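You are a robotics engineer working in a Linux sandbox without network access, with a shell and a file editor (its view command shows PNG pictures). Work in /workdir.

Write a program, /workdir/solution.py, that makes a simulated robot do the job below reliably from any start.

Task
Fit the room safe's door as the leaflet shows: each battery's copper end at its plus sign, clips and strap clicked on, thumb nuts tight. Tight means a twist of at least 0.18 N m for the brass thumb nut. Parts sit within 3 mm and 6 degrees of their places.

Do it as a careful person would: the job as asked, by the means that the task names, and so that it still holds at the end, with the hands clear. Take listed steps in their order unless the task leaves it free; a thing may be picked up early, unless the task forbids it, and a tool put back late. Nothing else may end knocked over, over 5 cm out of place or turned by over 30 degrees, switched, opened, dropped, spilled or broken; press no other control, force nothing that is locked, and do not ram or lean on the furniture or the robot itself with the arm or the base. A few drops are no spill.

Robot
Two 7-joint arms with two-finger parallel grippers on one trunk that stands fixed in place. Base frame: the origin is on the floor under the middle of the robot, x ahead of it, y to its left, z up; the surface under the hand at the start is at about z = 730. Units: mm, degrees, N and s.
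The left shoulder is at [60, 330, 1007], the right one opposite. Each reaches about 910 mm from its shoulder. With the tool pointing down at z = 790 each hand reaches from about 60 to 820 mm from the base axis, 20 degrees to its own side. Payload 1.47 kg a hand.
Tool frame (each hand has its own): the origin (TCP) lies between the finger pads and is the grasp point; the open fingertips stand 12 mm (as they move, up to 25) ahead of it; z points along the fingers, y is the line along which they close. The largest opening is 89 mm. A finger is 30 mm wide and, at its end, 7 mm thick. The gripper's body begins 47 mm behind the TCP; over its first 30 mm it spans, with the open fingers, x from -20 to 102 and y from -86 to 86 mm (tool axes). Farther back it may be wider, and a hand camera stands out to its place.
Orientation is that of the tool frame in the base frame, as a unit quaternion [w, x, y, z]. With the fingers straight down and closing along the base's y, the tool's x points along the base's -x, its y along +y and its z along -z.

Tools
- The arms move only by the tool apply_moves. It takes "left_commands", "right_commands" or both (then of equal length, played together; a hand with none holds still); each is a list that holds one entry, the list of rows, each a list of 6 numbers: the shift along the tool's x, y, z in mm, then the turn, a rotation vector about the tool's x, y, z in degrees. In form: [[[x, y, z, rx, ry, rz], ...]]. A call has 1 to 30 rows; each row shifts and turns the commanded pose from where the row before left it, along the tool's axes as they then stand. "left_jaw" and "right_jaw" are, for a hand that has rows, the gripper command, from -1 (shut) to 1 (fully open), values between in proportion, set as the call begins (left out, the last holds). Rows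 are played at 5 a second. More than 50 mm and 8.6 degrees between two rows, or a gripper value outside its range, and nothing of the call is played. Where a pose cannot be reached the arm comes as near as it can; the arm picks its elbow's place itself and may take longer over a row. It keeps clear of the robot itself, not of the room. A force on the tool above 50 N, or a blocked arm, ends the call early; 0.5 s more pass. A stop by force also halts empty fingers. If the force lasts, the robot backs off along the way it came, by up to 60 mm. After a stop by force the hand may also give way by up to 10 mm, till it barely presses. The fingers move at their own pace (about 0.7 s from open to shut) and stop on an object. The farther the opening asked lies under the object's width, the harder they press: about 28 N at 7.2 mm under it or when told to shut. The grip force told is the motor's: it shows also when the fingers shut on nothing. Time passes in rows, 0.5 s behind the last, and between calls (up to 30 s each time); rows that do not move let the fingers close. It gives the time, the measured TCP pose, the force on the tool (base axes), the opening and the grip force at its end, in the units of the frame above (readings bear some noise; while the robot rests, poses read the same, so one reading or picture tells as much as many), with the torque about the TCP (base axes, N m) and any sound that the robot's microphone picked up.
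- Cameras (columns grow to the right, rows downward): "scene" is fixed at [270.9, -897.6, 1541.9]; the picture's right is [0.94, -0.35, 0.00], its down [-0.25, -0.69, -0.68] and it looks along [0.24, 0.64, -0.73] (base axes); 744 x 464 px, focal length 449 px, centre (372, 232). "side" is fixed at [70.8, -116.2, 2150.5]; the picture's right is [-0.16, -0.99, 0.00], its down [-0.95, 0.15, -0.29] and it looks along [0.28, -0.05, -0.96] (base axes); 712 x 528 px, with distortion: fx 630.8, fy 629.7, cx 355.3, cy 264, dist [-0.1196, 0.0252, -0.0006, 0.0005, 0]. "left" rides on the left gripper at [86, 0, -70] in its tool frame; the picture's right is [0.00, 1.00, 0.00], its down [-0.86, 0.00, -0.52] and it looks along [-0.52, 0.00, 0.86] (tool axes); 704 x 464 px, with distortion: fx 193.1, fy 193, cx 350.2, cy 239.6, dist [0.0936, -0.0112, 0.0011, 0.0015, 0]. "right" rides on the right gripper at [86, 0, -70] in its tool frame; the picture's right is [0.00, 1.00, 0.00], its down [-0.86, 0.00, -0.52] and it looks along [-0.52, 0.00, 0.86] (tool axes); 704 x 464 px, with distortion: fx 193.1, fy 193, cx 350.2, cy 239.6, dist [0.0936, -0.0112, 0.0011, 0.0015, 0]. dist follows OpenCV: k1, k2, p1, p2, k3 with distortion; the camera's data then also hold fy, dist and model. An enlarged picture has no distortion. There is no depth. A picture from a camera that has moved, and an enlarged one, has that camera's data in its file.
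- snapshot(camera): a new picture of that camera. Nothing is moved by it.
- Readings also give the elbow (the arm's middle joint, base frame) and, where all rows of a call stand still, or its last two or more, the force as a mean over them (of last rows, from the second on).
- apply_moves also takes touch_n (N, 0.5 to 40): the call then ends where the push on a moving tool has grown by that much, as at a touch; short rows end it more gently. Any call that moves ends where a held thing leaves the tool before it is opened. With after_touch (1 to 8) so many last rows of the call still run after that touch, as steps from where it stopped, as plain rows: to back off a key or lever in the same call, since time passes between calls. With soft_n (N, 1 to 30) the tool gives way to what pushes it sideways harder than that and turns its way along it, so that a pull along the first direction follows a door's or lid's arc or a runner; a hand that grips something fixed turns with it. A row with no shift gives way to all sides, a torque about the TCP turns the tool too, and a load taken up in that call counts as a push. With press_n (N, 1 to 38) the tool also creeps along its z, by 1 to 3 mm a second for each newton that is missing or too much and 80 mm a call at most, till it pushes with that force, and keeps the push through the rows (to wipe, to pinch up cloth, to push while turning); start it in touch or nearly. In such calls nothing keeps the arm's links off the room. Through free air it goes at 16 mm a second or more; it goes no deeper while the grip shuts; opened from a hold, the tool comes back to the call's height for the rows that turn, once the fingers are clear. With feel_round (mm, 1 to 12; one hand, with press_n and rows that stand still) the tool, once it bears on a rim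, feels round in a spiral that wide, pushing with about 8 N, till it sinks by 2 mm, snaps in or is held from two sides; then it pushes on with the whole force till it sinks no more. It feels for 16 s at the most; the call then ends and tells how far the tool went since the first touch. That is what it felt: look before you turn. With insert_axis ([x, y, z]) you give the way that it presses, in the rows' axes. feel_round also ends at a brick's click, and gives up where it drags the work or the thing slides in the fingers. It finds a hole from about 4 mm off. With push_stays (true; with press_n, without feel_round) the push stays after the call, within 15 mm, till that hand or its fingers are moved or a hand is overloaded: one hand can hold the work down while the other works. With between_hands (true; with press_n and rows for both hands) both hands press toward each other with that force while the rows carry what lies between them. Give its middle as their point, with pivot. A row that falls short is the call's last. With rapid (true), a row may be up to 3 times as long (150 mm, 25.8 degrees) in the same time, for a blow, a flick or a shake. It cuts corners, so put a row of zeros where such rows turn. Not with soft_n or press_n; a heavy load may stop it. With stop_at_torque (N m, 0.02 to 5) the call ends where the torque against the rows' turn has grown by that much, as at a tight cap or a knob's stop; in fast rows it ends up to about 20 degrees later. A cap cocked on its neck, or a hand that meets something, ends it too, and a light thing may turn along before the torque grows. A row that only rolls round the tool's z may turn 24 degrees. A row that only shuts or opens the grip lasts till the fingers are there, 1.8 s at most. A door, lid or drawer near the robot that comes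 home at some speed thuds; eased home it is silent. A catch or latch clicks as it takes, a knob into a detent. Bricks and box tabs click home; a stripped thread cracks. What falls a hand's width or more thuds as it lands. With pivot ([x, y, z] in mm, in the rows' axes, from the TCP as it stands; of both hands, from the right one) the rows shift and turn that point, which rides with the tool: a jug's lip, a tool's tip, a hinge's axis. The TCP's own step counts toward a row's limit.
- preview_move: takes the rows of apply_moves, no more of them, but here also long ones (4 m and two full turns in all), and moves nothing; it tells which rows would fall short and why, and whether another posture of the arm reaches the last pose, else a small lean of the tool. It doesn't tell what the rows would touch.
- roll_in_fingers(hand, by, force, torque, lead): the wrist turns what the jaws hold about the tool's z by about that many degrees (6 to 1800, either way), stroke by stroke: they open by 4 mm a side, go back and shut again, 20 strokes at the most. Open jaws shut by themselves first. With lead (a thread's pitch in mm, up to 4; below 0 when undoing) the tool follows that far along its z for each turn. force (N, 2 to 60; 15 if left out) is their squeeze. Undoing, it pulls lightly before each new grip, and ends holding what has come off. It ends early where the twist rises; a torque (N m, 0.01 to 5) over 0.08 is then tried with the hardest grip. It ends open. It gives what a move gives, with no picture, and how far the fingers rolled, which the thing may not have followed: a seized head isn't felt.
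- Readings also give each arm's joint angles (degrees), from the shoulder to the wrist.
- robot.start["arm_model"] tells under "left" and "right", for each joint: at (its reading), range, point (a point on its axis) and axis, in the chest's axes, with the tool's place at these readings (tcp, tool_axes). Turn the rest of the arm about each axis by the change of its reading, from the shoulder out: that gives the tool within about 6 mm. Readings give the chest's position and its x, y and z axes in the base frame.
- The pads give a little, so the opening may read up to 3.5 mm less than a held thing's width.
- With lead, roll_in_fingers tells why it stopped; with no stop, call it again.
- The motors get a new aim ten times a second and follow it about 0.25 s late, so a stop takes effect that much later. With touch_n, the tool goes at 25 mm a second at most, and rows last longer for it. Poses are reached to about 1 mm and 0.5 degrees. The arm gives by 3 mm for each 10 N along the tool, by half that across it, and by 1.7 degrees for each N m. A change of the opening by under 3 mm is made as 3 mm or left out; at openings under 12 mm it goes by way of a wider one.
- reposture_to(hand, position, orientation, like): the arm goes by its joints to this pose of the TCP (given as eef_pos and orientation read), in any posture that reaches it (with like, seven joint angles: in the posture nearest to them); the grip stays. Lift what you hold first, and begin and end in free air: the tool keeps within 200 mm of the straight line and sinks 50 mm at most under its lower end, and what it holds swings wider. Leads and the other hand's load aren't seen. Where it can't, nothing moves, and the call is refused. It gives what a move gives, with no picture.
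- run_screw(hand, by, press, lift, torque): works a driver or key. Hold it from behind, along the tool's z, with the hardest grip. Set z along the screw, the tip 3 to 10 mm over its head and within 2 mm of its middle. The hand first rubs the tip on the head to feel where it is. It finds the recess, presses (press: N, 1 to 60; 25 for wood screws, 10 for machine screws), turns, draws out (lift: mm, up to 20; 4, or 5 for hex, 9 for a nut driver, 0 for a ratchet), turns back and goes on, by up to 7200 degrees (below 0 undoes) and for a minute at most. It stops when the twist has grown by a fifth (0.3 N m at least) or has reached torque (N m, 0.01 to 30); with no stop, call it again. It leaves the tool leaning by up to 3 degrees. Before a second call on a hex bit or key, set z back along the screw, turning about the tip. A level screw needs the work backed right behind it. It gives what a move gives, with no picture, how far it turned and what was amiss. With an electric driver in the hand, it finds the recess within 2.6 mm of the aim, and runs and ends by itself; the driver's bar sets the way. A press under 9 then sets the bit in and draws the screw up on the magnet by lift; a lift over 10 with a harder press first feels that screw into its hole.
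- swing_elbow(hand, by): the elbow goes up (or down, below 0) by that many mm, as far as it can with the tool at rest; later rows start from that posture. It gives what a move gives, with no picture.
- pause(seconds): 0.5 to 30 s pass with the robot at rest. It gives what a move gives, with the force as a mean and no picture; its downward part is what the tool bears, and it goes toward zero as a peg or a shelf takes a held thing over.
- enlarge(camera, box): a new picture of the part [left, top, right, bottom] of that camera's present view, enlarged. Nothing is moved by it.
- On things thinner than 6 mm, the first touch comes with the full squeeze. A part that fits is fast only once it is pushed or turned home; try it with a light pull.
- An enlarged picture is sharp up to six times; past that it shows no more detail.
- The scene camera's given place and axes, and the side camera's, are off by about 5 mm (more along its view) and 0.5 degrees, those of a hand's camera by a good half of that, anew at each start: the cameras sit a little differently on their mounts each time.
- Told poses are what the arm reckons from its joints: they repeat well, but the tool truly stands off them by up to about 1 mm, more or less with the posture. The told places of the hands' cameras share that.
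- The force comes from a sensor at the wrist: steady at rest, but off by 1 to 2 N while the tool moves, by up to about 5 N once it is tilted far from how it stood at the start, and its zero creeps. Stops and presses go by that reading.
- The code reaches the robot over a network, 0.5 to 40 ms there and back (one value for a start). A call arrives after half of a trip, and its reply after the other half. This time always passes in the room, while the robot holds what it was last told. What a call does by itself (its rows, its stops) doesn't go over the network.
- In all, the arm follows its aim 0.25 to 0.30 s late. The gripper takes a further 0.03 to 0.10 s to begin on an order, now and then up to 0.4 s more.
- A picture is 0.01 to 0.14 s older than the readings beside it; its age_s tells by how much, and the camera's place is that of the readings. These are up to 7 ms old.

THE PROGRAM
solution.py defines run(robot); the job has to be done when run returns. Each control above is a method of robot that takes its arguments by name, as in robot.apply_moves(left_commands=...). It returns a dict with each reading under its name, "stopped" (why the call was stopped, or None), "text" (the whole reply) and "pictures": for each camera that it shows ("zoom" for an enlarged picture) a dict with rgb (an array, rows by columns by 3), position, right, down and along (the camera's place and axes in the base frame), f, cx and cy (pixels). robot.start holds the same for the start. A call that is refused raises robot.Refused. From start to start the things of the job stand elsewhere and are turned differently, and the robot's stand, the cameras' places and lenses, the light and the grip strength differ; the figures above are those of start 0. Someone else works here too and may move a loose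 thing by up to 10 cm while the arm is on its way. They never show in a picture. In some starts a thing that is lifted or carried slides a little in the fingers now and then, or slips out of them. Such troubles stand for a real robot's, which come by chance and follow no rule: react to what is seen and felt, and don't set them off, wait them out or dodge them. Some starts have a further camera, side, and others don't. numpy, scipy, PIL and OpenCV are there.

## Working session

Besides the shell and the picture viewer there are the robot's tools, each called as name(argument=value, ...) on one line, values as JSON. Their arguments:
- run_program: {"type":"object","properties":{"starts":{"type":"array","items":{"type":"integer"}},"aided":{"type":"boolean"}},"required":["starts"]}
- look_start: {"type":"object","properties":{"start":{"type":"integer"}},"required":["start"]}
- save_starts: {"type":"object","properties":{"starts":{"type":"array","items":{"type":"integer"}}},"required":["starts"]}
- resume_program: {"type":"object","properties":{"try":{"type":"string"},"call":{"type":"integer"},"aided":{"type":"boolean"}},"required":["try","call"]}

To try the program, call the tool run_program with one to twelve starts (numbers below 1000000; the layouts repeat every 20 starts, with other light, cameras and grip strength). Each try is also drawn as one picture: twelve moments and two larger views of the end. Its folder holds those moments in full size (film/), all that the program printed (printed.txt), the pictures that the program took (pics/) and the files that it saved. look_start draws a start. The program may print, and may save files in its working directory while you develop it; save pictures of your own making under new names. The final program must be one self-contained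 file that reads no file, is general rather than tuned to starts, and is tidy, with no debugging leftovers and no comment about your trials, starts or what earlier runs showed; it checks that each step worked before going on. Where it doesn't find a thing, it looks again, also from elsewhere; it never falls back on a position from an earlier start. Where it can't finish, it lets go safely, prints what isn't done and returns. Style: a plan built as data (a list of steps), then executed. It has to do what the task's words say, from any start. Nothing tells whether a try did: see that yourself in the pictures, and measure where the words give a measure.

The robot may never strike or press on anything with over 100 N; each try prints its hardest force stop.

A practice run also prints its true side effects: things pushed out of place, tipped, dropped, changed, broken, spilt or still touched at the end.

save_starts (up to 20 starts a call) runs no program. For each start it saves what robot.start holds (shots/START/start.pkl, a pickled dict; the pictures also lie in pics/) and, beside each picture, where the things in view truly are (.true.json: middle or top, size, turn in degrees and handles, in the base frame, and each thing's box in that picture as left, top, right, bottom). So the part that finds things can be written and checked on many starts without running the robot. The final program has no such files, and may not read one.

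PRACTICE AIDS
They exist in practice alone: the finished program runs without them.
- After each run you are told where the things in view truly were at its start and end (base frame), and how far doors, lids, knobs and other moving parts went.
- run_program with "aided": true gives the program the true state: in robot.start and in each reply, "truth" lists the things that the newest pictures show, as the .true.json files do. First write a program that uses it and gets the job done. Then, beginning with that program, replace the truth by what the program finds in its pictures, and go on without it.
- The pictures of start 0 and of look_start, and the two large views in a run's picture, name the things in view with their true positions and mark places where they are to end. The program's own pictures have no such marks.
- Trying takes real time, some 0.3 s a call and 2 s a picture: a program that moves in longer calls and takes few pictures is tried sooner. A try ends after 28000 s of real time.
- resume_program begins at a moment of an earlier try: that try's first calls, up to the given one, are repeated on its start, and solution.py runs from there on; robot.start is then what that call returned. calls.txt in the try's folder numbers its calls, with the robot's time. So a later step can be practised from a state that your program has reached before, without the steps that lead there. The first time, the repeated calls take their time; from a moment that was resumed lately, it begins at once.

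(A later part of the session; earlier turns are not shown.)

```bash
cd /workdir && cat src/d_vision.py
```

```text
# ---------------------------------------------------------------- seeing

SCATTER = qmc.Halton(6, scramble=False).random(700) * 2 - 1


def sample(image, pixels):
    """Bilinear samples of an image at an array of (column, row) places."""
    grid = np.asarray(pixels, np.float32).reshape(len(pixels), -1, 2)
    values = cv2.remap(image, grid, None, cv2.INTER_LINEAR, borderMode=cv2.BORDER_CONSTANT)
    return values.reshape(np.shape(pixels)[:-1] + image.shape[2:])


def edge_tensor(rgb, blur):
    """Per pixel: the squared relative colour slope along x, across and along y."""
    smooth = cv2.GaussianBlur(rgb.astype(np.float32), (0, 0), blur)
    level = cv2.GaussianBlur(smooth, (0, 0), 3 * blur + 2) + 25
    dx, dy = (cv2.Scharr(smooth, -1, *d, scale=1 / 32) / level for d in ((1, 0), (0, 1)))
    return np.dstack([(dx * dx).mean(2), (dx * dy).mean(2), (dy * dy).mean(2)])


def slope_across(tensor, nx, ny):
    """The slope of edges whose normal is about (nx, ny); other edges count nothing."""
    across = tensor[..., 0] * nx * nx + 2 * tensor[..., 1] * nx * ny + tensor[..., 2] * ny * ny
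    return np.sqrt(np.maximum(3 * across - 2 * (tensor[..., 0] + tensor[..., 2]), 0))


class Picture:
    """A picture without distortion, and the camera that took it."""

    def __init__(self, data, mount, screens, table):
        self.rgb = data["rgb"]
        self.table = table  # The table's colour as this camera sees it.
        self.focal = data["f"]
        self.centre = np.array([data["cx"], data["cy"]]) - 0.5
        self.told = pose(data["position"])
        self.told[:3, :3] = Rotation.from_matrix(
            np.c_[data["right"], data["down"], data["along"]]).as_matrix()
        self.camera = self.told @ mount
        self.tool = self.told @ inverse(CAMERA_IN_TOOL)
        self.screens = [(shape, self.tool) for shape in screens]
        self.tensor = edge_tensor(self.rgb, 0.9)
        slope = np.sqrt(self.tensor[::4, ::4, 0] + self.tensor[::4, ::4, 2])
        self.grain = float(np.percentile(slope, 45))

    def project(self, points):
        local = carry(inverse(self.camera), points)
        return local[..., :2] / np.maximum(local[..., 2:], 1.0) * self.focal + self.centre

    def pixel_at(self, points):
        """The size of a pixel at these points, in mm."""
        return float(np.mean((points - self.camera[:3, 3]) @ self.camera[:3, 2])) / self.focal

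    def on_table(self, pixel):
        ray = self.camera[:3, :3] @ np.r_[(pixel - self.centre) / self.focal, 1]
        return self.camera[:3, 3] + ray * (self.camera[2, 3] - TABLE) / max(-ray[2], 0.1)

    def inside(self, pixels, border=3):
        limit = np.array(self.rgb.shape[1::-1]) - border
        return ((pixels > border) & (pixels < limit)).all(-1)

    def screened(self, points, others=()):
        """Which points are out of the picture, or behind the hand or other things."""
        hidden = ~self.inside(self.project(points))
        for shape, frame in [*self.screens, *others]:
            back = inverse(frame)
            hidden[~hidden] = shape.hides(carry(back, points[~hidden]),
                                          carry(back, self.camera[:3, 3]), 0.7)
        return hidden

    def shows(self, thing, others=()):
        """The share of a thing that is in view."""
        return 1 - self.screened(carry(thing.frame, thing.kind.rough.edges[::2, :3]), others).mean()

    def contour(self, shape, frame, others=()):
        """A shape's visible edge samples in the base frame: point, tangent, weight."""
        points, tangent, weight = shape.contour(carry(inverse(frame), self.camera[:3, 3]))
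        world = carry(frame, points)
        keep = ~self.screened(world, others)
        return world[keep], tangent[keep] @ frame[:3, :3].T, weight[keep]

    def ignore(self, shape, frame):
        """Blank out the edges that a known thing accounts for."""
        radius = max(2, round(1.2 / self.pixel_at(frame[:3, 3])))
        for pixel in self.project(self.contour(shape, frame)[0]).round().astype(int).tolist():
            cv2.circle(self.tensor, pixel, radius, (0, 0, 0), -1)

    def edges_near(self, points, tangent, reach):
        """Edges within reach mm to either side of contour samples.

        Gives each sample's sideways direction in space, the edges' offsets along it in mm and
        their strengths from 0 to 1.
        """
        sideways = unit(np.cross(tangent, points - self.camera[:3, 3]))
        pixels = self.project(points)
        along = unit(self.project(points + tangent * 0.1) - pixels)
        normal = along[:, ::-1] * [1, -1]
        scale = ((self.project(points + sideways * 0.1) - pixels) * normal).sum(1) * 10
        half = int(np.clip(reach * np.median(np.abs(scale)), 4, 60))
        steps = np.arange(-half, half + 1.0)
        places = pixels[:, None] + steps[:, None] * normal[:, None]
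        tensor = sum(sample(self.tensor, places + k * along[:, None]) for k in (-1.5, 0, 1.5)) / 3
        slope = slope_across(tensor, normal[:, :1], normal[:, 1:])
        left, middle, right = slope[:, :-2], slope[:, 1:-1], slope[:, 2:]
        peak = (middle > left) & (middle >= right)
        exact = steps[1:-1] + 0.5 * (right - left) / np.maximum(2 * middle - left - right, 1e-9)
        excess = np.maximum(middle - self.grain, 0) * peak
        strength = excess ** 2 / (excess ** 2 + (0.012 + self.grain) ** 2)
        best = np.argsort(-strength, axis=1)[:, :6]
        return (sideways, np.take_along_axis(exact, best, 1) / scale[:, None],
                np.take_along_axis(strength, best, 1))


def likeliest(offsets, strength, spread):
    """For each sample, the edge most likely to be its own: offset and trust."""
    trust = strength * np.exp(-0.5 * np.minimum((offsets / spread) ** 2, 50))
    best = trust.argmax(1)[:, None]
    return np.take_along_axis(offsets, best, 1)[:, 0], np.take_along_axis(trust, best, 1)[:, 0]


def twist_rows(points, sideways, frame):
    """How a small shift (mm) and turn (degrees) in a frame's axes move points sideways."""
    moment = np.cross(points - frame[:3, 3], sideways) * math.pi / 180
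    return np.hstack([sideways @ frame[:3, :3], moment @ frame[:3, :3]])


@dataclass(eq=False)
class Thing:
    """A thing of some kind at a pose, and how well the pictures showed it there (0 to 1)."""
    kind: Kind
    frame: np.ndarray
    score: float = 0.0

    @property
    def solid(self):
        return self.kind.rough, self.frame

    @property
    def middle(self):
        return carry(self.frame, self.kind.middle)

    @property
    def tilt(self):
        return float(slant(self.frame[:3, 2]))

    @property
    def perched(self):
        """Whether it lies on something rather than flat on the table."""
        return lowest(*self.solid) > TABLE + 2.5

    def refit(self, pictures, leeway, others):
        """Fit it to pictures, within a leeway along and about the base's axes."""
        kind, leeway = self.kind, np.array(leeway, float)
        leeway[5] *= kind.period > 90 or abs(self.frame[2, 2]) < 0.99
        self.frame, self.score = fit(kind.rough, self.frame, pictures, leeway, others, pose(self.middle))
        if kind.rough is not kind.shape and pictures[0].pixel_at(self.middle) < 0.45:
            leeway = (1, 1, min(leeway[2], 1.5), *leeway[3:5] / 2, kind.period / 2)
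            self.frame, self.score = fit(kind.shape, self.frame, pictures, leeway, others)
        roll = round(heading((self.frame[2, 2], -self.frame[2, 1])) / kind.roll) * kind.roll
        self.frame = self.frame @ turned_about(kind.middle, (roll, 0, 0), np.eye(4))

    def surround(self, gap):
        """Points on the table, so far outside its footprint."""
        hull = carry(self.frame, self.kind.rough.hull)
        outward = np.array([bearing(angle) for angle in range(0, 360, 15)])
        points = hull[(hull @ outward.T).argmax(0)] + outward * gap
        points = np.vstack([points, (points + np.roll(points, 1, 0))[::3] / 2])
        return np.c_[points[:, :2], np.full(len(points), TABLE)]


class Evidence:
    """The edges that pictures show near a shape's contour, linear in a twist about a pivot."""

    def __init__(self, shape, frame, pivot, pictures, others, reach):
        rows, offsets, strengths, weights, pixels = [], [], [], [], []
        for picture in pictures:
            points, tangent, weight = picture.contour(shape, frame, others)
            if len(points) < 8:
                continue
            pixel = picture.pixel_at(points)
            sideways, offset, strength = picture.edges_near(points, tangent, reach + 3 * pixel)
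            rows.append(twist_rows(points, sideways, pivot))
            offsets.append(offset), strengths.append(strength), weights.append(weight)
            pixels.append(np.full(len(points), pixel))
        self.found = bool(rows)
        if rows:
            self.rows, self.offsets, self.strengths, self.pixel, weight = map(
                np.concatenate, (rows, offsets, strengths, pixels, weights))
            self.weight = weight / weight.sum()

    def scores(self, twists, spread, most=250):
        """For each twist, the share of the contour that then lies on edges."""
        some = slice(None, None, 1 + len(self.rows) // most)
        moved = (twists @ self.rows[some].T).astype(np.float32)
        width = np.maximum(self.pixel[some], spread).astype(np.float32)
        best = np.zeros_like(moved)
        for offset, strength in zip(self.offsets[some].T, self.strengths[some].T):
            np.maximum(best, strength * np.exp(-0.5 * ((offset - moved) / width) ** 2), out=best)
        return best @ self.weight[some] / self.weight[some].sum()

    def settle(self, twist, spreads, leeway, gone):
        """The best twist near this one. The prior draws the twist toward -gone."""
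        prior = 1 / np.maximum(leeway / 2, 1e-3) ** 2
        for spread in spreads:
            width = np.maximum(self.pixel, spread)[:, None]
            miss, trust = likeliest(self.offsets - (self.rows @ twist)[:, None], self.strengths, width)
            weight = trust * self.weight / (0.03 + 0.1 * width[:, 0]) ** 2
            normal = self.rows.T @ (self.rows * weight[:, None]) + np.diag(prior)
            twist = twist + np.linalg.solve(normal, self.rows.T @ (weight * miss) - prior * (gone + twist))
        return twist


def fit(shape, frame, pictures, leeway, others=(), pivot=None):
    """Move a pose till the shape's contour lies on the pictures' edges; returns it and a score.

    The leeway tells how far it may be off along and about the axes of the pivot (its own frame
    if there is none). Others are solids that may hide the shape.
    """
    pivot = frame if pivot is None else pivot
    leeway, held = np.array(leeway, float), inverse(pivot) @ frame
    size = np.linalg.norm(carry(held, shape.edges[:, :3]), axis=1).max()
    reach = math.hypot(leeway[:3].max(), math.radians(leeway[3:].max()) * size)
    evidence = Evidence(shape, frame, pivot, pictures, others, reach)
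    if not evidence.found:
        return frame, 0.0
    tries, spread = np.vstack([np.zeros(6), SCATTER * leeway]), reach / 8
    leaders = tries[np.argsort(-evidence.scores(tries, spread))[:8]]
    settled = np.array([evidence.settle(twist, spread * np.array([1, 0.7, 0.5, 0.3, 0.2, 0]), leeway, 0)
                        for twist in leaders])
    merit = evidence.scores(settled, 0.15) - 0.01 * ((settled / np.maximum(leeway, 1e-3)) ** 2).sum(1)
    gone = settled[merit.argmax()]
    for spread in (max(0.4, reach / 12), 0.25, 0.15):
        there = pivot @ pose(gone[:3], gone[3:])
        evidence = Evidence(shape, there @ held, there, pictures, others, 2 * spread)
        if not evidence.found:
            return frame, 0.0
        twist = evidence.settle(np.zeros(6), [spread] * 4, leeway, gone)
        gone = gone + twist
    return pivot @ pose(gone[:3], gone[3:]) @ held, float(evidence.scores(twist[None], 0.25, 9999)[0])


# Ranges of redness, blueness and lightness against the table, as logarithms of ratios.
PAINTS = {
    "table": ((-0.04, 0.04), (-0.07, 0.03), (-0.5, 0.15)),
    "wood": ((0.1, 0.3), (-0.35, -0.1), (-0.6, 0.0)),
    "slate": ((-0.16, -0.03), (0.12, 0.35), (-1.3, -0.3)),
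    "steel": ((-0.1, 0.0), (0.05, 0.18), (-1.0, 0.7)),
    "white": ((-0.05, 0.02), (0.05, 0.16), (-0.1, 0.4)),
    "ivory": ((-0.03, 0.02), (0.015, 0.07), (0.02, 0.4)),
    "brass": ((0.0, 0.22), (-0.75, -0.25), (-0.8, 0.5)),
    "copper": ((0.2, 0.6), (-1.1, -0.25), (-1.4, 0.1)),
    "red": ((0.6, 1.2), (-0.25, 0.05), (-1.3, -0.3)),
    "blue": ((-0.8, -0.2), (0.35, 0.9), (-1.3, -0.2)),
    "teal": ((-1.4, -0.3), (0.03, 0.25), (-1.0, 0.0)),
    "green": ((-0.9, -0.15), (-0.3, 0.05), (-1.2, -0.1)),
    "black": ((-0.15, 0.05), (0.0, 0.3), (-2.5, -0.5)),
}


def log_colours(rgb):
    """Each pixel's redness, blueness and lightness; and the same for patches of 8 by 8."""
    red, green, blue = cv2.split(np.log(cv2.GaussianBlur(rgb.astype(np.float32), (0, 0), 1) + 8))
    colour = np.dstack([red - green, blue - green, green])
    return colour, cv2.resize(colour, None, fx=1 / 8, fy=1 / 8, interpolation=cv2.INTER_AREA)


def table_colour(rgb):
    """The table's colour in a wide view, where it is the yellowest of the large surfaces."""
    _, small = log_colours(rgb)
    low, high = np.percentile(small[..., 1], (8, 22))
    return np.median(small[(small[..., 1] >= low) & (small[..., 1] <= high)], axis=0)


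def tint(picture):
    """Each pixel's colour against that of the table near it."""
    (colour, small), table = log_colours(picture.rgb), picture.table
    for blur, lightness in ((30, 0.8), (4, 0.45)):
        weight = np.exp(-(((small - table) / (0.05, 0.04, lightness)) ** 2).sum(2))
        table = table + (cv2.GaussianBlur((small - table) * weight[..., None], (0, 0), blur)
                         / (cv2.GaussianBlur(weight, (0, 0), blur)[..., None] + 0.02))
    return colour - cv2.resize(table, colour.shape[1::-1]).astype(np.float32)


def likeness(tints, paint):
    """How well tints go with a paint, from 0 to 1. The ground is the table or the wooden rack."""
    if paint == "ground":
        return np.maximum(likeness(tints, "table"), likeness(tints, "wood"))
    low, high = np.array(PAINTS[paint], np.float32).T
    beyond = np.maximum(np.maximum(low - tints, tints - high), 0) / (0.25 * (high - low) + 0.005)
    return np.exp(-0.5 * (beyond ** 2).sum(-1))


class Overhead:
    """A picture laid flat on level planes, to search it for things of known shape."""

    def __init__(self, picture, cell, others=(), point=None, radius=550):
        self.picture, self.cell, self.others = picture, cell, others
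        point = picture.camera[:3, 3] if point is None else point
        size = np.array(picture.rgb.shape[1::-1])
        corners = np.array([picture.on_table(pixel) for pixel in rectangle(size / 2, size)])
        low = np.maximum(corners.min(0), point - radius)[:2]
        high = np.minimum(corners.max(0), point + radius)[:2]
        self.grid = np.dstack(np.meshgrid(*(np.arange(a, b, cell) for a, b in zip(low, high))))
        blur = 0.4 * cell / picture.pixel_at(picture.on_table(size / 2))
        self.smooth = cv2.GaussianBlur(picture.rgb, (0, 0), max(blur, 0.5))
        self.tint = tint(picture)
        self.border = 110
        self.planes, self.layers = {}, {}

    def plane(self, level):
        """At one height: the edges, the tints and what is out of view."""
        points = np.dstack([self.grid, np.full(self.grid.shape[:2], TABLE + level)])
        pixels, coarse = self.picture.project(points), points[::3, ::3]
        hidden = self.picture.screened(coarse.reshape(-1, 3), self.others).reshape(coarse.shape[:2])
        hidden = cv2.dilate(cv2.resize(hidden.astype(np.uint8), points.shape[1::-1]), None) > 0
        return edge_tensor(sample(self.smooth, pixels), 0.5), sample(self.tint, pixels), hidden

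    def layer(self, level, feature):
        """How well a paint, or an edge whose normal has some heading, shows at one height."""
        if level not in self.planes:
            self.planes[level] = self.plane(level)
        tensor, tints, hidden = self.planes[level]
        if isinstance(feature, str):
            strength = likeness(tints, feature)
        else:
            slope = slope_across(tensor, *bearing(feature)[:2]) ** 2
            strength = slope / (slope + 0.03 ** 2)
        strength = (cv2.blur(strength, (3, 3)) + cv2.dilate(strength, None)) / 2
        strength[hidden] = 0.2
        return np.pad((strength * 250).astype(np.uint16), self.border, constant_values=50)

    def mean(self, points, features):
        """The mean showing of features at points, with the points' origin in each cell."""
        rows, columns = self.grid.shape[:2]
        total = np.zeros((rows, columns), np.uint16)
        cells = np.round(points / self.cell / (1, 1, 2)).astype(int) + (self.border, self.border, 0)
        for (x, y, z), feature in zip(cells.tolist(), features):
            if (z, feature) not in self.layers:
                self.layers[z, feature] = self.layer(z * 2 * self.cell, feature)
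            total += self.layers[z, feature][y:y + rows, x:x + columns]
        return total * np.float32(1 / 250 / len(points))

    def search(self, kind, rest, count, yaws=None):
        """The likeliest poses of a thing in some resting pose, given over the table's level."""
        points, tangent = kind.rough.top_view(rest, 70)
        normals = np.degrees(np.arctan2(tangent[:, 1], tangent[:, 0])) + 90
        paints = [(paint, carry(rest, spots)) for paint, spots in kind.rough.paints.items()]
        if lowest(kind.rough, rest) < 1 and kind.grips:
            paints.append(("ground", Thing(kind, rest).surround(12) - UP * TABLE))
        period = kind.period if abs(rest[2, 2]) > 0.99 else 360
        step = math.degrees(2 * self.cell / np.linalg.norm(points[:, :2], axis=1).max())
        best, best_yaw = np.zeros(self.grid.shape[:2], np.float32), np.zeros(self.grid.shape[:2])
        for yaw in np.arange(*(yaws or (0, period if period > 90 else step)), step):
            turned = flat(0, 0, 0, yaw)
            merit = self.mean(carry(turned, points), np.round((normals + yaw) / 22.5) % 8 * 22.5) ** 2
            for paint, spots in paints:
                merit *= 0.2 + 0.8 * self.mean(carry(turned, spots), [paint] * len(spots))
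            best_yaw[merit > best] = yaw
            np.maximum(best, merit, out=best)
        found = []
        for _ in range(count):
            _, merit, _, (x, y) = cv2.minMaxLoc(best)
            found.append(Thing(kind, flat(*self.grid[y, x], TABLE, best_yaw[y, x]) @ rest, merit))
            cv2.circle(best, (x, y), 4, 0, -1)
        return found

    def colours(self, thing):
        """How well a thing's paints show, and the ground round it if it lies on that."""
        shape, frame = thing.solid
        eye, merit = carry(inverse(frame), self.picture.camera[:3, 3]), 1.0
        paints = [(paint, carry(frame, spots)) for paint, spots in shape.paints.items()]
        if not thing.perched:
            paints.append(("ground", thing.surround(12)))
        for paint, spots in paints:
            local = carry(inverse(frame), spots)
            in_view = ~self.picture.screened(spots, self.others)
            shown = spots[in_view & ~shape.hides(local + unit(eye - local) * 6, eye, 0)]
            if len(shown):
                merit *= min(1.0, 0.2 + likeness(sample(self.tint, self.picture.project(shown)), paint).mean())
            else:
                merit *= 0.85 if in_view.any() and len(shape.paints) > 2 else 0.5
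        return merit

    def judge(self, thing, shift, turning):
        """A copy of a thing, fitted to the picture within so many mm and degrees, and scored."""
        picture, thing = self.picture, Thing(thing.kind, thing.frame)
        thing.refit([picture], (shift, shift, 1, 0.3, 0.3, turning), self.others)
        thing.score *= self.colours(thing) * min(1.0, 0.3 + picture.shows(thing, self.others))
        return thing

    def recognise(self, kind, rest=np.eye(4), count=6, yaws=None):
        """Search for a kind of thing; gives what may be one, each fitted and scored."""
        return [self.judge(thing, 2 * self.cell, 10 / self.cell)
                for thing in self.search(kind, rest, count, yaws) if thing.score > 0.1]
```

```bash
cd /workdir && cat src/f_bench.py src/g_holds.py
```

```text
# ---------------------------------------------------------------- the table

def footprint(thing):
    return cv2.convexHull(carry(thing.frame, thing.kind.rough.hull)[:, :2].astype(np.float32))


def overlap(first, second):
    """Whether the core of either thing lies in the other's footprint."""
    def enters(thing, outline):
        rim = carry(thing.frame, thing.kind.rough.hull)[::5, :2]
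        core = 0.6 * rim + 0.4 * rim.mean(0)
        return np.mean([cv2.pointPolygonTest(outline, p, False) > 0 for p in core.tolist()]) > 0.2

    return enters(first, footprint(second)) or enters(second, footprint(first))


def differs(first, second, gap):
    """Whether two poses of a kind of thing fill different room, by more than a gap."""
    return not first.kind.rough.covers(carry(inverse(first.frame) @ second.frame, second.kind.rough.hull), gap)


def distinct(things, count):
    """So many of the best of some guesses at one thing, no two of them alike."""
    chosen = []
    for thing in sorted(things, key=lambda thing: -thing.score):
        if len(chosen) < count and all(differs(thing, other, 3) for other in chosen):
            chosen.append(thing)
    return chosen


def look_alikes(thing):
    """Poses, turned from a thing's by right angles, for which it may be mistaken."""
    kind = thing.kind
    extent = np.ptp(kind.rough.hull, axis=0)
    turned = [Thing(kind, thing.frame @ turned_about(kind.core, rotation.as_rotvec(degrees=True), np.eye(4)))
              for rotation in Rotation.create_group("O")
              if np.abs(np.abs(rotation.apply(extent)) - extent).max() < 14]
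    return [guess.frame for guess in distinct(turned, 12)]


def jolted(thing, jolts):
    """Poses round a thing's, none of whose points is much more than 10 mm off."""
    kind = thing.kind
    radii = np.linalg.norm(np.cross((kind.rough.hull - kind.middle)[:, None], np.eye(3)), axis=2).max(0)
    return [thing.frame @ shifted(turned_about(kind.middle, jolt[3:] * 600 / radii, np.eye(4)), jolt[:3] * 6)
            for jolt in jolts]


def at_rest(thing):
    """The turn that lays a thing in one of its resting poses, in a list if it is a small one."""
    ups = [thing.frame[:3, :3] @ rest[2, :3] for rest in thing.kind.rests]
    return [righting(up) for up in ups if slant(up) < 5]


def settled(kind, frame, up=UP):
    """The pose in which a thing comes to lie on the table from this one, with some direction up."""
    hull = carry(frame, kind.rough.hull)
    foot = hull[hull[:, 2] < hull[:, 2].min() + 0.5].mean(0)
    frame = turned_about(foot, righting(frame[:3, :3] @ up), frame)
    return raised(frame, TABLE - lowest(kind.rough, frame))


def plausibility(thing, others):
    """1 if a thing lies on the table or on others, less if it hangs in the air, 0 inside a part."""
    shape, frame = thing.solid
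    low, parts = lowest(shape, frame) - TABLE, [solid for solid in others if solid[0] is not DOOR.shape]
    core = carry(frame, np.vstack(list(shape.paints.values())))
    if collides(shape, frame, parts, -4) or any(other.contains(carry(inverse(there), core), -1.5) for other, there in parts):
        return 0.0
    return 1.0 if low > -3 and collides(shape, frame, others, 3) or abs(low) < 3 and at_rest(thing) else 0.5


class Bench:
    """What is known of the things on the table."""

    def __init__(self, wanted):
        self.wanted = wanted
        self.door = self.leaflet = self.rack = None
        self.loose = []
        self.fitted = {}  # By the steps that fitted them.
        self.ground = np.zeros((0, 1, 2), np.float32)

    def fixtures(self):
        return [thing for thing in (self.door, self.leaflet, self.rack) if thing]

    def solids(self, but=None):
        things = [*self.fixtures(), *self.loose, *self.fitted.values()]
        return [thing.solid for thing in things if thing is not but]

    def near(self, point, radius, but=None):
        """The solids that may matter within a radius of a point."""
        return [(shape, frame) for shape, frame in self.solids(but)
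                if shape.contains(carry(inverse(frame), [point]), radius)]

    def lacking(self):
        return self.wanted - Counter(thing.kind for thing in [*self.loose, *self.fitted.values()])

    def move_door(self, frame):
        change = frame @ inverse(self.door.frame)
        for thing in [self.door, *self.fitted.values()]:
            thing.frame = change @ thing.frame

    def find_fixtures(self, pictures):
        """Find the door, and the leaflet that faces the robot from behind it."""
        overheads = [Overhead(picture, 4) for picture in pictures]
        for door in distinct([thing for overhead in overheads for thing in overhead.recognise(DOOR, count=2)], 1):
            if door.score > 0.4:
                self.door = self.door or door
                self.move_door(door.frame)
        leaflets = [thing for overhead in overheads for thing in overhead.recognise(LEAFLET, count=3, yaws=(-40, 40))
                    if self.door and thing.frame[0, 3] > self.door.frame[0, 3]
                    and len(overhead.picture.contour(*thing.solid)[0]) > 150]
        for leaflet in distinct(leaflets, 1):
            if leaflet.score > (0.9 * self.leaflet.score if self.leaflet else 0.4):
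                self.leaflet = leaflet

    def review(self, pictures):
        """Forget the loose parts that the pictures show to be gone from their places."""
        for thing in list(self.loose):
            others = self.near(thing.middle, 150, thing)
            scores = [Overhead(picture, 2, others).judge(thing, 5, 6).score
                      for picture in pictures if picture.shows(thing, others) > 0.9]
            if scores and max(scores) < 0.3:
                note("  gone", thing.kind.name, thing.middle, scores)  #dev
                self.loose.remove(thing)

    def find_parts(self, pictures, fallen=False, but=None):
        """Add what the pictures show of the parts that are lacking, and of the rack."""
        lacking, found = self.lacking() + Counter({RACK: self.rack is None}), []
        del lacking[but]
        screens = [thing.solid for thing in (self.door, self.leaflet) if thing]
        for picture in pictures:
            overhead = Overhead(picture, 2, screens)
            for kind in lacking:
                for rest in kind.rests if fallen else kind.rests[:1]:
                    found += [(thing, picture) for thing in overhead.recognise(kind, rest)]
        for thing, picture in sorted(found, key=lambda pair: (pair[0].kind is not RACK, -pair[0].score)):
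            if thing.score < 0.3 or lacking[thing.kind] < 1:
                continue
            under = [other for other in self.fixtures() + self.loose if overlap(thing, other)]
            if under == [self.rack] and thing.kind is BATTERY:
                sight = picture.camera[:3, 3] - thing.frame[:3, 3]
                thing.frame = shifted(thing.frame, sight * (TABLE + 6 - thing.frame[2, 3]) / sight[2])
            elif under:
                continue
            lacking[thing.kind] -= 1
            if thing.kind is RACK:
                self.rack = thing
            else:
                self.loose.append(thing)
            self.ground = cv2.convexHull(np.vstack([self.ground, footprint(thing)]))

    def identify(self, kind, pictures, point, radius, rounds):
        """The likeliest poses, at different places, of a part that may lie any way up near a point."""
        others = self.near(point, radius + 150)
        for picture, (shape, frame) in product(pictures, others):
            if shape is kind.rough:
                picture.ignore(shape, frame)
        overheads = [Overhead(picture, 1.5, others, point, radius + 15) for picture in pictures]

        def weigh(frame, leeway=(6, 6, 6, 16, 16, 12)):
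            thing = Thing(kind, frame)
            for share in (1, 0.3):
                thing.refit(pictures, np.array(leeway) * share, others)
            if not thing.perched and at_rest(thing):
                thing.frame = turned_about(thing.middle, at_rest(thing)[0], thing.frame)
            scores = [overhead.judge(thing, 1.5, 1).score for overhead in overheads]
            # Of two guesses that fit alike, the one that accounts for more edges is better.
            shown, usual = (sum(picture.contour(kind.shape, *how)[2].sum() for picture in pictures)
                            for how in ((thing.frame, others), (settled(kind, thing.frame),)))
            thing.score = np.mean(np.sqrt(scores)) ** 2 * (shown / max(usual, 1)) ** 0.6 * plausibility(thing, others)
            return thing

        levels = (0, 5.5, 14, 22, 30) if self.near(point, radius + kind.size) else (0,)
        seeds = [thing for overhead, rest, level in product(overheads, kind.rests, levels)
                 for thing in overhead.search(kind, raised(rest, level), 2)]
        found = [weigh(seed.frame, leeway) for seed in distinct(seeds, 12)
                 for leeway in ((5, 5, 1 + 4 * seed.perched, 0.5, 0.5, 12), (6, 6, 6, 16, 16, 12))]
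        for n in range(rounds):
            found += [weigh(frame) for thing in distinct(found, 2 - n) for frame in look_alikes(thing)]
            found += [weigh(frame) for thing in distinct(found, 3)
                      for frame in jolted(thing, SCATTER[1 + 7 * n:8 + 7 * n])]
            found += [weigh(thing.frame, (2, 2, 2, 10, 10, 10)) for thing in distinct(found, 3)]
        best = distinct(found, 1)
        best += distinct([thing for thing in found if np.linalg.norm(thing.middle - best[0].middle) > 20], 1)
        note("  identify", kind.name, [(round(float(t.score), 2), t.middle.round(), round(t.tilt)) for t in distinct(found, 3)])  #dev
        return [thing for thing in best if thing.score > 0.27]

    def free_spots(self, radius, but=None):
        """Places on the table, among the things seen there, with that much room round them."""
        outlines = [footprint(thing) for thing in self.fixtures() + self.loose if thing is not but]
        low, high = self.ground.min(0)[0], self.ground.max(0)[0]
        return [(x, y) for x in np.arange(low[0], high[0], 20.0) for y in np.arange(low[1], high[1], 20.0)
                if cv2.pointPolygonTest(self.ground, (x, y), True) > 0.6 * radius
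                and all(cv2.pointPolygonTest(outline, (x, y), True) < -radius for outline in outlines)]


# ---------------------------------------------------------------- choosing holds and ways

CRUISE = 60.0  # The hand and its load travel this high over the table.
RELEASE = 4.5  # The fingers open by this much to let go.
HANDY_LEAN, MOST_LEAN = 55.0, 80.0
DETOUR = 12.0  # The cost of setting a part down on its way.
SIGHTS = ((-12, -12), (-38, -12), (-14, 12), (24, 24))  # A line of sight's pitch, and the camera's.


@dataclass(eq=False)
class Release:
    """The pose over z = 0 in which a part is let go, and the direction in it that then ends up."""
    frame: np.ndarray
    up: np.ndarray
    cost: float


@dataclass(eq=False)
class Hold:
    """A way to hold a part: the tool's pose in the part's frame, and the opening."""
    kind: Kind
    tool: np.ndarray
    width: float
    cost: float
    centred: bool

    @property
    def lean(self):
        """How far the tool leans while the part is upright."""
        return float(slant(-self.tool[:3, 2]))

    @cached_property
    def possible(self):
        """Whether the hand meets the part with nothing but the pads."""
        part = [(self.kind.rough, np.eye(4))]
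        return not (collides(fingers(self.width + 2, 14), self.tool, part, 0.2)
                    or collides(HAND_BODY, self.tool, part, 3))

    @cached_property
    def release(self):
        """The best way to leave the part on the table."""
        kind, axis = self.kind, unit(righting(-self.tool[:3, 2]))
        best = Release(np.eye(4), UP, math.inf)
        for lean in np.arange(min(self.lean, MOST_LEAN - 2.5), -2.5, -2.5):
            tilt = self.lean - lean
            frame = kind.resting(pose(rotation=axis * tilt))
            drop = max(0.0, 1.5 - lowest(fingers(self.width, 8), frame @ self.tool))
            if tilt < best.cost and drop < 10 and lowest(HAND_BODY, raised(frame, drop) @ self.tool) > 8:
                up, *nearly = (kind.topples(*turn(axis * (tilt + off))[2].round(2)) for off in (0, -10, 10))
                fall = np.linalg.norm(righting(frame[:3, :3] @ up))
                cost = 1.5 * (slant(up) + max(map(slant, nearly))) + fall + 6 * drop + 3 * max(lean - HANDY_LEAN, 0)
                best = Release(raised(frame, drop), up, cost) if cost < best.cost else best
        return best


@cache
def holds(kind):
    """All holds of a kind, and their tool poses and costs as arrays."""
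    found = []
    for rank, grip in enumerate(kind.grips):
        for line, sense, lean in product(grip.lines, (1, -1), range(-180, 180, 10)):
            straight = -UP if abs(line[2]) < 1e-6 else np.cross(line, (1, 0, 0))
            ahead = turn(line * lean) @ straight
            tool = pose(grip.at)
            tool[:3, :3] = np.c_[np.cross(line * sense, ahead), line * sense, ahead]
            for (level, past), aside in product(enumerate(grip.past), (0, 8, -8)):
                offset = tool[:3, :3] @ (aside, 0, past - fingertip(grip.width))
                found.append(Hold(kind, shifted(tool, offset), grip.width,
                                  6 * rank + 3 * level + abs(aside) / 2, aside == 0))
    return found, np.array([hold.tool for hold in found]), np.array([hold.cost for hold in found])


def alike(kind, frame):
    """The poses in which a thing looks as it does in this one."""
    period = kind.period or 30
    return [frame @ flat(0, 0, 0, turns * period) for turns in range(round(360 / period))]


def backed(tool, distance):
    return shifted(tool, -tool[:3, 2] * distance)


def strain(arm, tools):
    """How awkward each of an array of tool poses is for an arm; infinite if out of the question."""
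    lean, slack = slant(-tools[..., :3, 2]), arm.chain.slack(tools)
    twist = np.abs(arm.chain.wrist_turn(tools))
    cost = (np.maximum(lean / 2, 3 * lean - 2.5 * HANDY_LEAN) + 30 * np.abs(tools[..., 2, 1])
            + np.maximum(np.abs(slack - 255) - 195, 0) / 5 + np.maximum(twist / 60, (twist - 125) / 2))
    return np.where((lean > MOST_LEAN) | (twist > 152) | (slack < 0) | arm.crosses(tools), np.inf, cost)


@dataclass(eq=False)
class Move:
    """A plan to take a part, with the fingers opened by play beyond it, to a pose."""
    cost: float
    arm: Arm
    part: Thing
    hold: Hold
    play: float = 0.0
    goal: np.ndarray = None
    to_seat: bool = False
    checked: int = 0

    def __lt__(self, other):
        return self.cost < other.cost


class Planner:
    """Chooses how to hold parts and which ways to go, clear of what is on the table."""

    def __init__(self, bench, arms):
        self.bench, self.arms = bench, arms
        self.tried = []  # The holds that the part in work has been taken by so far.

    def has_room(self, arm, tool, width, play, gap, but=None):
        """Whether an arm can bring its fingers to a pose, opened by play beyond a width."""
        shape, solids = fingers(width, play), self.bench.solids(but)
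        return (lowest(shape, tool) > TABLE + min(gap, 1.0) and lowest(HAND_BODY, tool) > TABLE + 7
                and self.clears_leaflet(tool, width + play, 8)
                and not collides(shape, tool, solids, gap) and not collides(HAND_BODY, tool, solids, 5)
                and arm.reaches(tool, self.cruising(backed(tool, 28))))

    def clears_leaflet(self, tool, width, gap, load=None):
        leaflet = [thing.solid for thing in [self.bench.leaflet] if thing]
        return not (collides(HAND_BODY, tool, leaflet, gap)
                    or collides(fingers(round(width)), tool, leaflet, gap - 4)
                    or load and collides(load.kind.rough, tool @ load.frame, leaflet, gap - 4))

    def cheapest(self, part, frame, further, checks):
        """The cheapest Move of a part from a pose, or None.

        further(arm) bounds from below what each hold costs after the pick. Each check fills in
        some of a move and tells what that adds to its cost; it is asked only where it matters.
        """
        def take(move):
            for play, gap in ((5, 0.7), (9, 1.0), (14, 2.5)):
                if not (self.has_room(move.arm, frame @ move.hold.tool, move.hold.width, play, gap, part)
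                        and move.hold.possible):
                    break
                move.play = play
            return (14 - move.play) / 2 if move.play else math.inf

        all_holds, tools, own_costs = holds(part.kind)
        repeats = sum(np.abs(tools - hold.tool)[:, :3, 1:3].max((1, 2)) < 0.3 for hold in self.tried)
        checks, moves = [checks[0], take, *checks[1:]], []
        for arm in self.arms:
            costs = own_costs + repeats ** 3 + strain(arm, frame @ tools) + further(arm)
            moves += [Move(costs[i], arm, part, all_holds[i]) for i in np.flatnonzero(np.isfinite(costs))]
        heapify(moves)
        while moves and moves[0].checked < len(checks):
            move = heappop(moves)
            move.cost += checks[move.checked](move)
            move.checked += 1
            if math.isfinite(move.cost):
                heappush(moves, move)
        return moves[0] if moves else None

    def direct(self, part, seat, most_lean):
        """A function that gives the best Move of a part from any pose to its seat, or None."""
        seats, tools = np.array(alike(part.kind, seat)), holds(part.kind)[1]

        @cache
        def further(arm):
            placing = 2 * strain(arm, seats[:, None] @ tools).min(0)
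            return np.where(slant(-tools[:, :3, 2]) > most_lean + 0.1, np.inf, placing)

        @cache
        def best_seat(arm, hold):
            costs = strain(arm, seats @ hold.tool)
            for i in np.argsort(costs)[:np.isfinite(costs).sum() * (hold.centred or most_lean > 0)]:
                if self.has_room(arm, seats[i] @ hold.tool, hold.width, RELEASE, 0.3, part):
                    return seats[i], 2 * (costs[i] - costs.min())
            return None, math.inf

        def put_in(move):
            move.to_seat, (move.goal, cost) = True, best_seat(move.arm, move.hold)
            return cost

        return lambda frame: self.cheapest(part, frame, further, [put_in])

    def ferry(self, part, direct):
        """The best Move that sets a part down so that it can then be fitted or righted; or None."""
        lean, tries = slant(-holds(part.kind)[1][:, :3, 2]), iter(range(120))

        def further(_):
            return np.minimum(lean, HANDY_LEAN) / 2 + np.maximum(lean - HANDY_LEAN, 0)

        def let_go(move, most_tilt=math.inf):
            release = move.hold.release
            return release.cost - max(move.hold.lean - HANDY_LEAN, 0) if slant(release.up) < most_tilt else math.inf

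        def put_down(move):
            tilt = slant(move.hold.release.up)
            for (move.goal, landed), _, _ in zip(self.places(move.arm, part, move.hold), range(20), tries):
                follows = direct(landed) if tilt < 10 else self.cheapest(
                    part, landed, further, [lambda second: let_go(second, tilt - 30)])
                if follows:
                    return DETOUR + follows.cost
            return math.inf

        return self.cheapest(part, part.frame, further, [let_go, put_down])

    def choose(self, parts, seat, most_lean):
        """The best next Move toward having one of some parts in a seat, or None."""
        directs = {part: self.direct(part, seat, most_lean) for part in parts}
        moves = [move for part in parts if (move := directs[part](part.frame))]
        if all(move.cost > 2 * DETOUR for move in moves):
            moves += [move for part in parts if (move := self.ferry(part, directs[part]))]
        return min(moves, default=None)

    def places(self, arm, part, hold):
        """Free poses in which to let a held part go, handy ones first, each with how it lands."""
        kind, release = part.kind, hold.release
        spots = self.bench.free_spots(min(kind.size + 15, 35), part)
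        frames = np.array([flat(x, y, TABLE, yaw) @ release.frame for x, y in spots for yaw in range(0, 360, 45)])
        stretch = np.linalg.norm(frames[:, :2, 3] - self.arms[-1].chain.shoulder[:2], axis=1)
        costs = (strain(arm, frames @ hold.tool) + np.maximum(stretch - 600, 0) / 8
                 + np.linalg.norm(frames[:, :3, 3] - part.middle, axis=1) / 40)
        solids, tried = self.bench.solids(part), Counter()
        for i in np.argsort(costs)[:np.isfinite(costs).sum()]:
            patch, tool = tuple(frames[i, :2, 3] // 60), frames[i] @ hold.tool
            if tried[patch] < 2 and self.clears_leaflet(tool, hold.width, 30):
                poses = frames[i], settled(kind, frames[i], release.up)
                if (not any(collides(kind.rough, frame, solids, 15) for frame in poses)
                        and self.has_room(arm, tool, hold.width, 10, 5, part)):
                    tried[patch] += 1
                    yield poses

    def views(self, point, distance):
        """Arms and tool poses whose cameras look at a point from so far, the handiest first."""
        options = []
        for arm, yaw, (sight, pitch) in product(self.arms, range(0, 360, 30), SIGHTS):
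            tool = lens_pose(point + turn(lean_toward(yaw, sight)) @ UP * distance, yaw, pitch)
            options.append((float(strain(arm, tool)) + 4 * arm.parked + (pitch - sight) / 9, arm, tool))
        for cost, arm, tool in sorted(options, key=lambda option: option[0]):
            if math.isfinite(cost) and self.has_room(arm, tool, 60, 0, 10):
                yield arm, tool

    @staticmethod
    def cruising(tool, load=None):
        """A pose, raised if need be till the hand and its load clear everything low."""
        low = min(lowest(fingers(20), tool), lowest(HAND_BODY, tool),
                  lowest(load.kind.rough, tool @ load.frame) if load else math.inf)
        return raised(tool, max(0.0, TABLE + CRUISE - low))

    def route(self, arm, goal):
        """Poses that lead to a goal: up, across (round the leaflet if need be) and down."""
        first, last = self.cruising(arm.aim, arm.load), self.cruising(goal, arm.load)
        away, width = np.array([-1.0, 0, 0]), arm.read("width")
        for gap, (out, back) in product((20, 6, 0), sorted(product((0, 70, 150, 260), repeat=2), key=sum)):
            way = [first, shifted(first, away * out), shifted(last, away * back), last]
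            legs = [tool for a, b in zip(way, way[1:]) for tool in arm.between(a, b, 25)]
            legs = [tool for tool in legs if not (np.allclose(tool, first) or np.allclose(tool, last))]
            if all(self.clears_leaflet(tool, width, gap, arm.load) and arm.reaches(tool) for tool in legs):
                way = [arm.aim, *way, goal]
                return [b for a, b in zip(way, way[1:]) if not np.allclose(a, b, atol=1e-3)] or [goal]
        raise Trouble("there is no free way")

    def park(self, arm):
        if not arm.parked:
            self.go_by_way(arm, arm.berth)

    def go_by_way(self, arm, goal, **options):
        """Follow a route. To and from the berth it leads high, over whatever stands next door."""
        if arm.parked or goal is arm.berth:
            low = goal if arm.parked else arm.aim
            high = raised(low, max(0.0, arm.berth[2, 3] - 120 - low[2, 3]))
            if arm.reaches(high):
                arm.go(*self.route(arm, high), **options)
        arm.go(*self.route(arm, goal), step=36 if arm.load else 48, **options)

    def travel(self, arm, goal, **options):
        """Bring an arm to a pose through free air, with the other one out of its way."""
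        for other in self.arms:
            if other is not arm:
                self.park(other)
        self.go_by_way(arm, goal, **options)
        if arm.wound:
            arm.unwind()
            self.go_by_way(arm, goal, **options)
```

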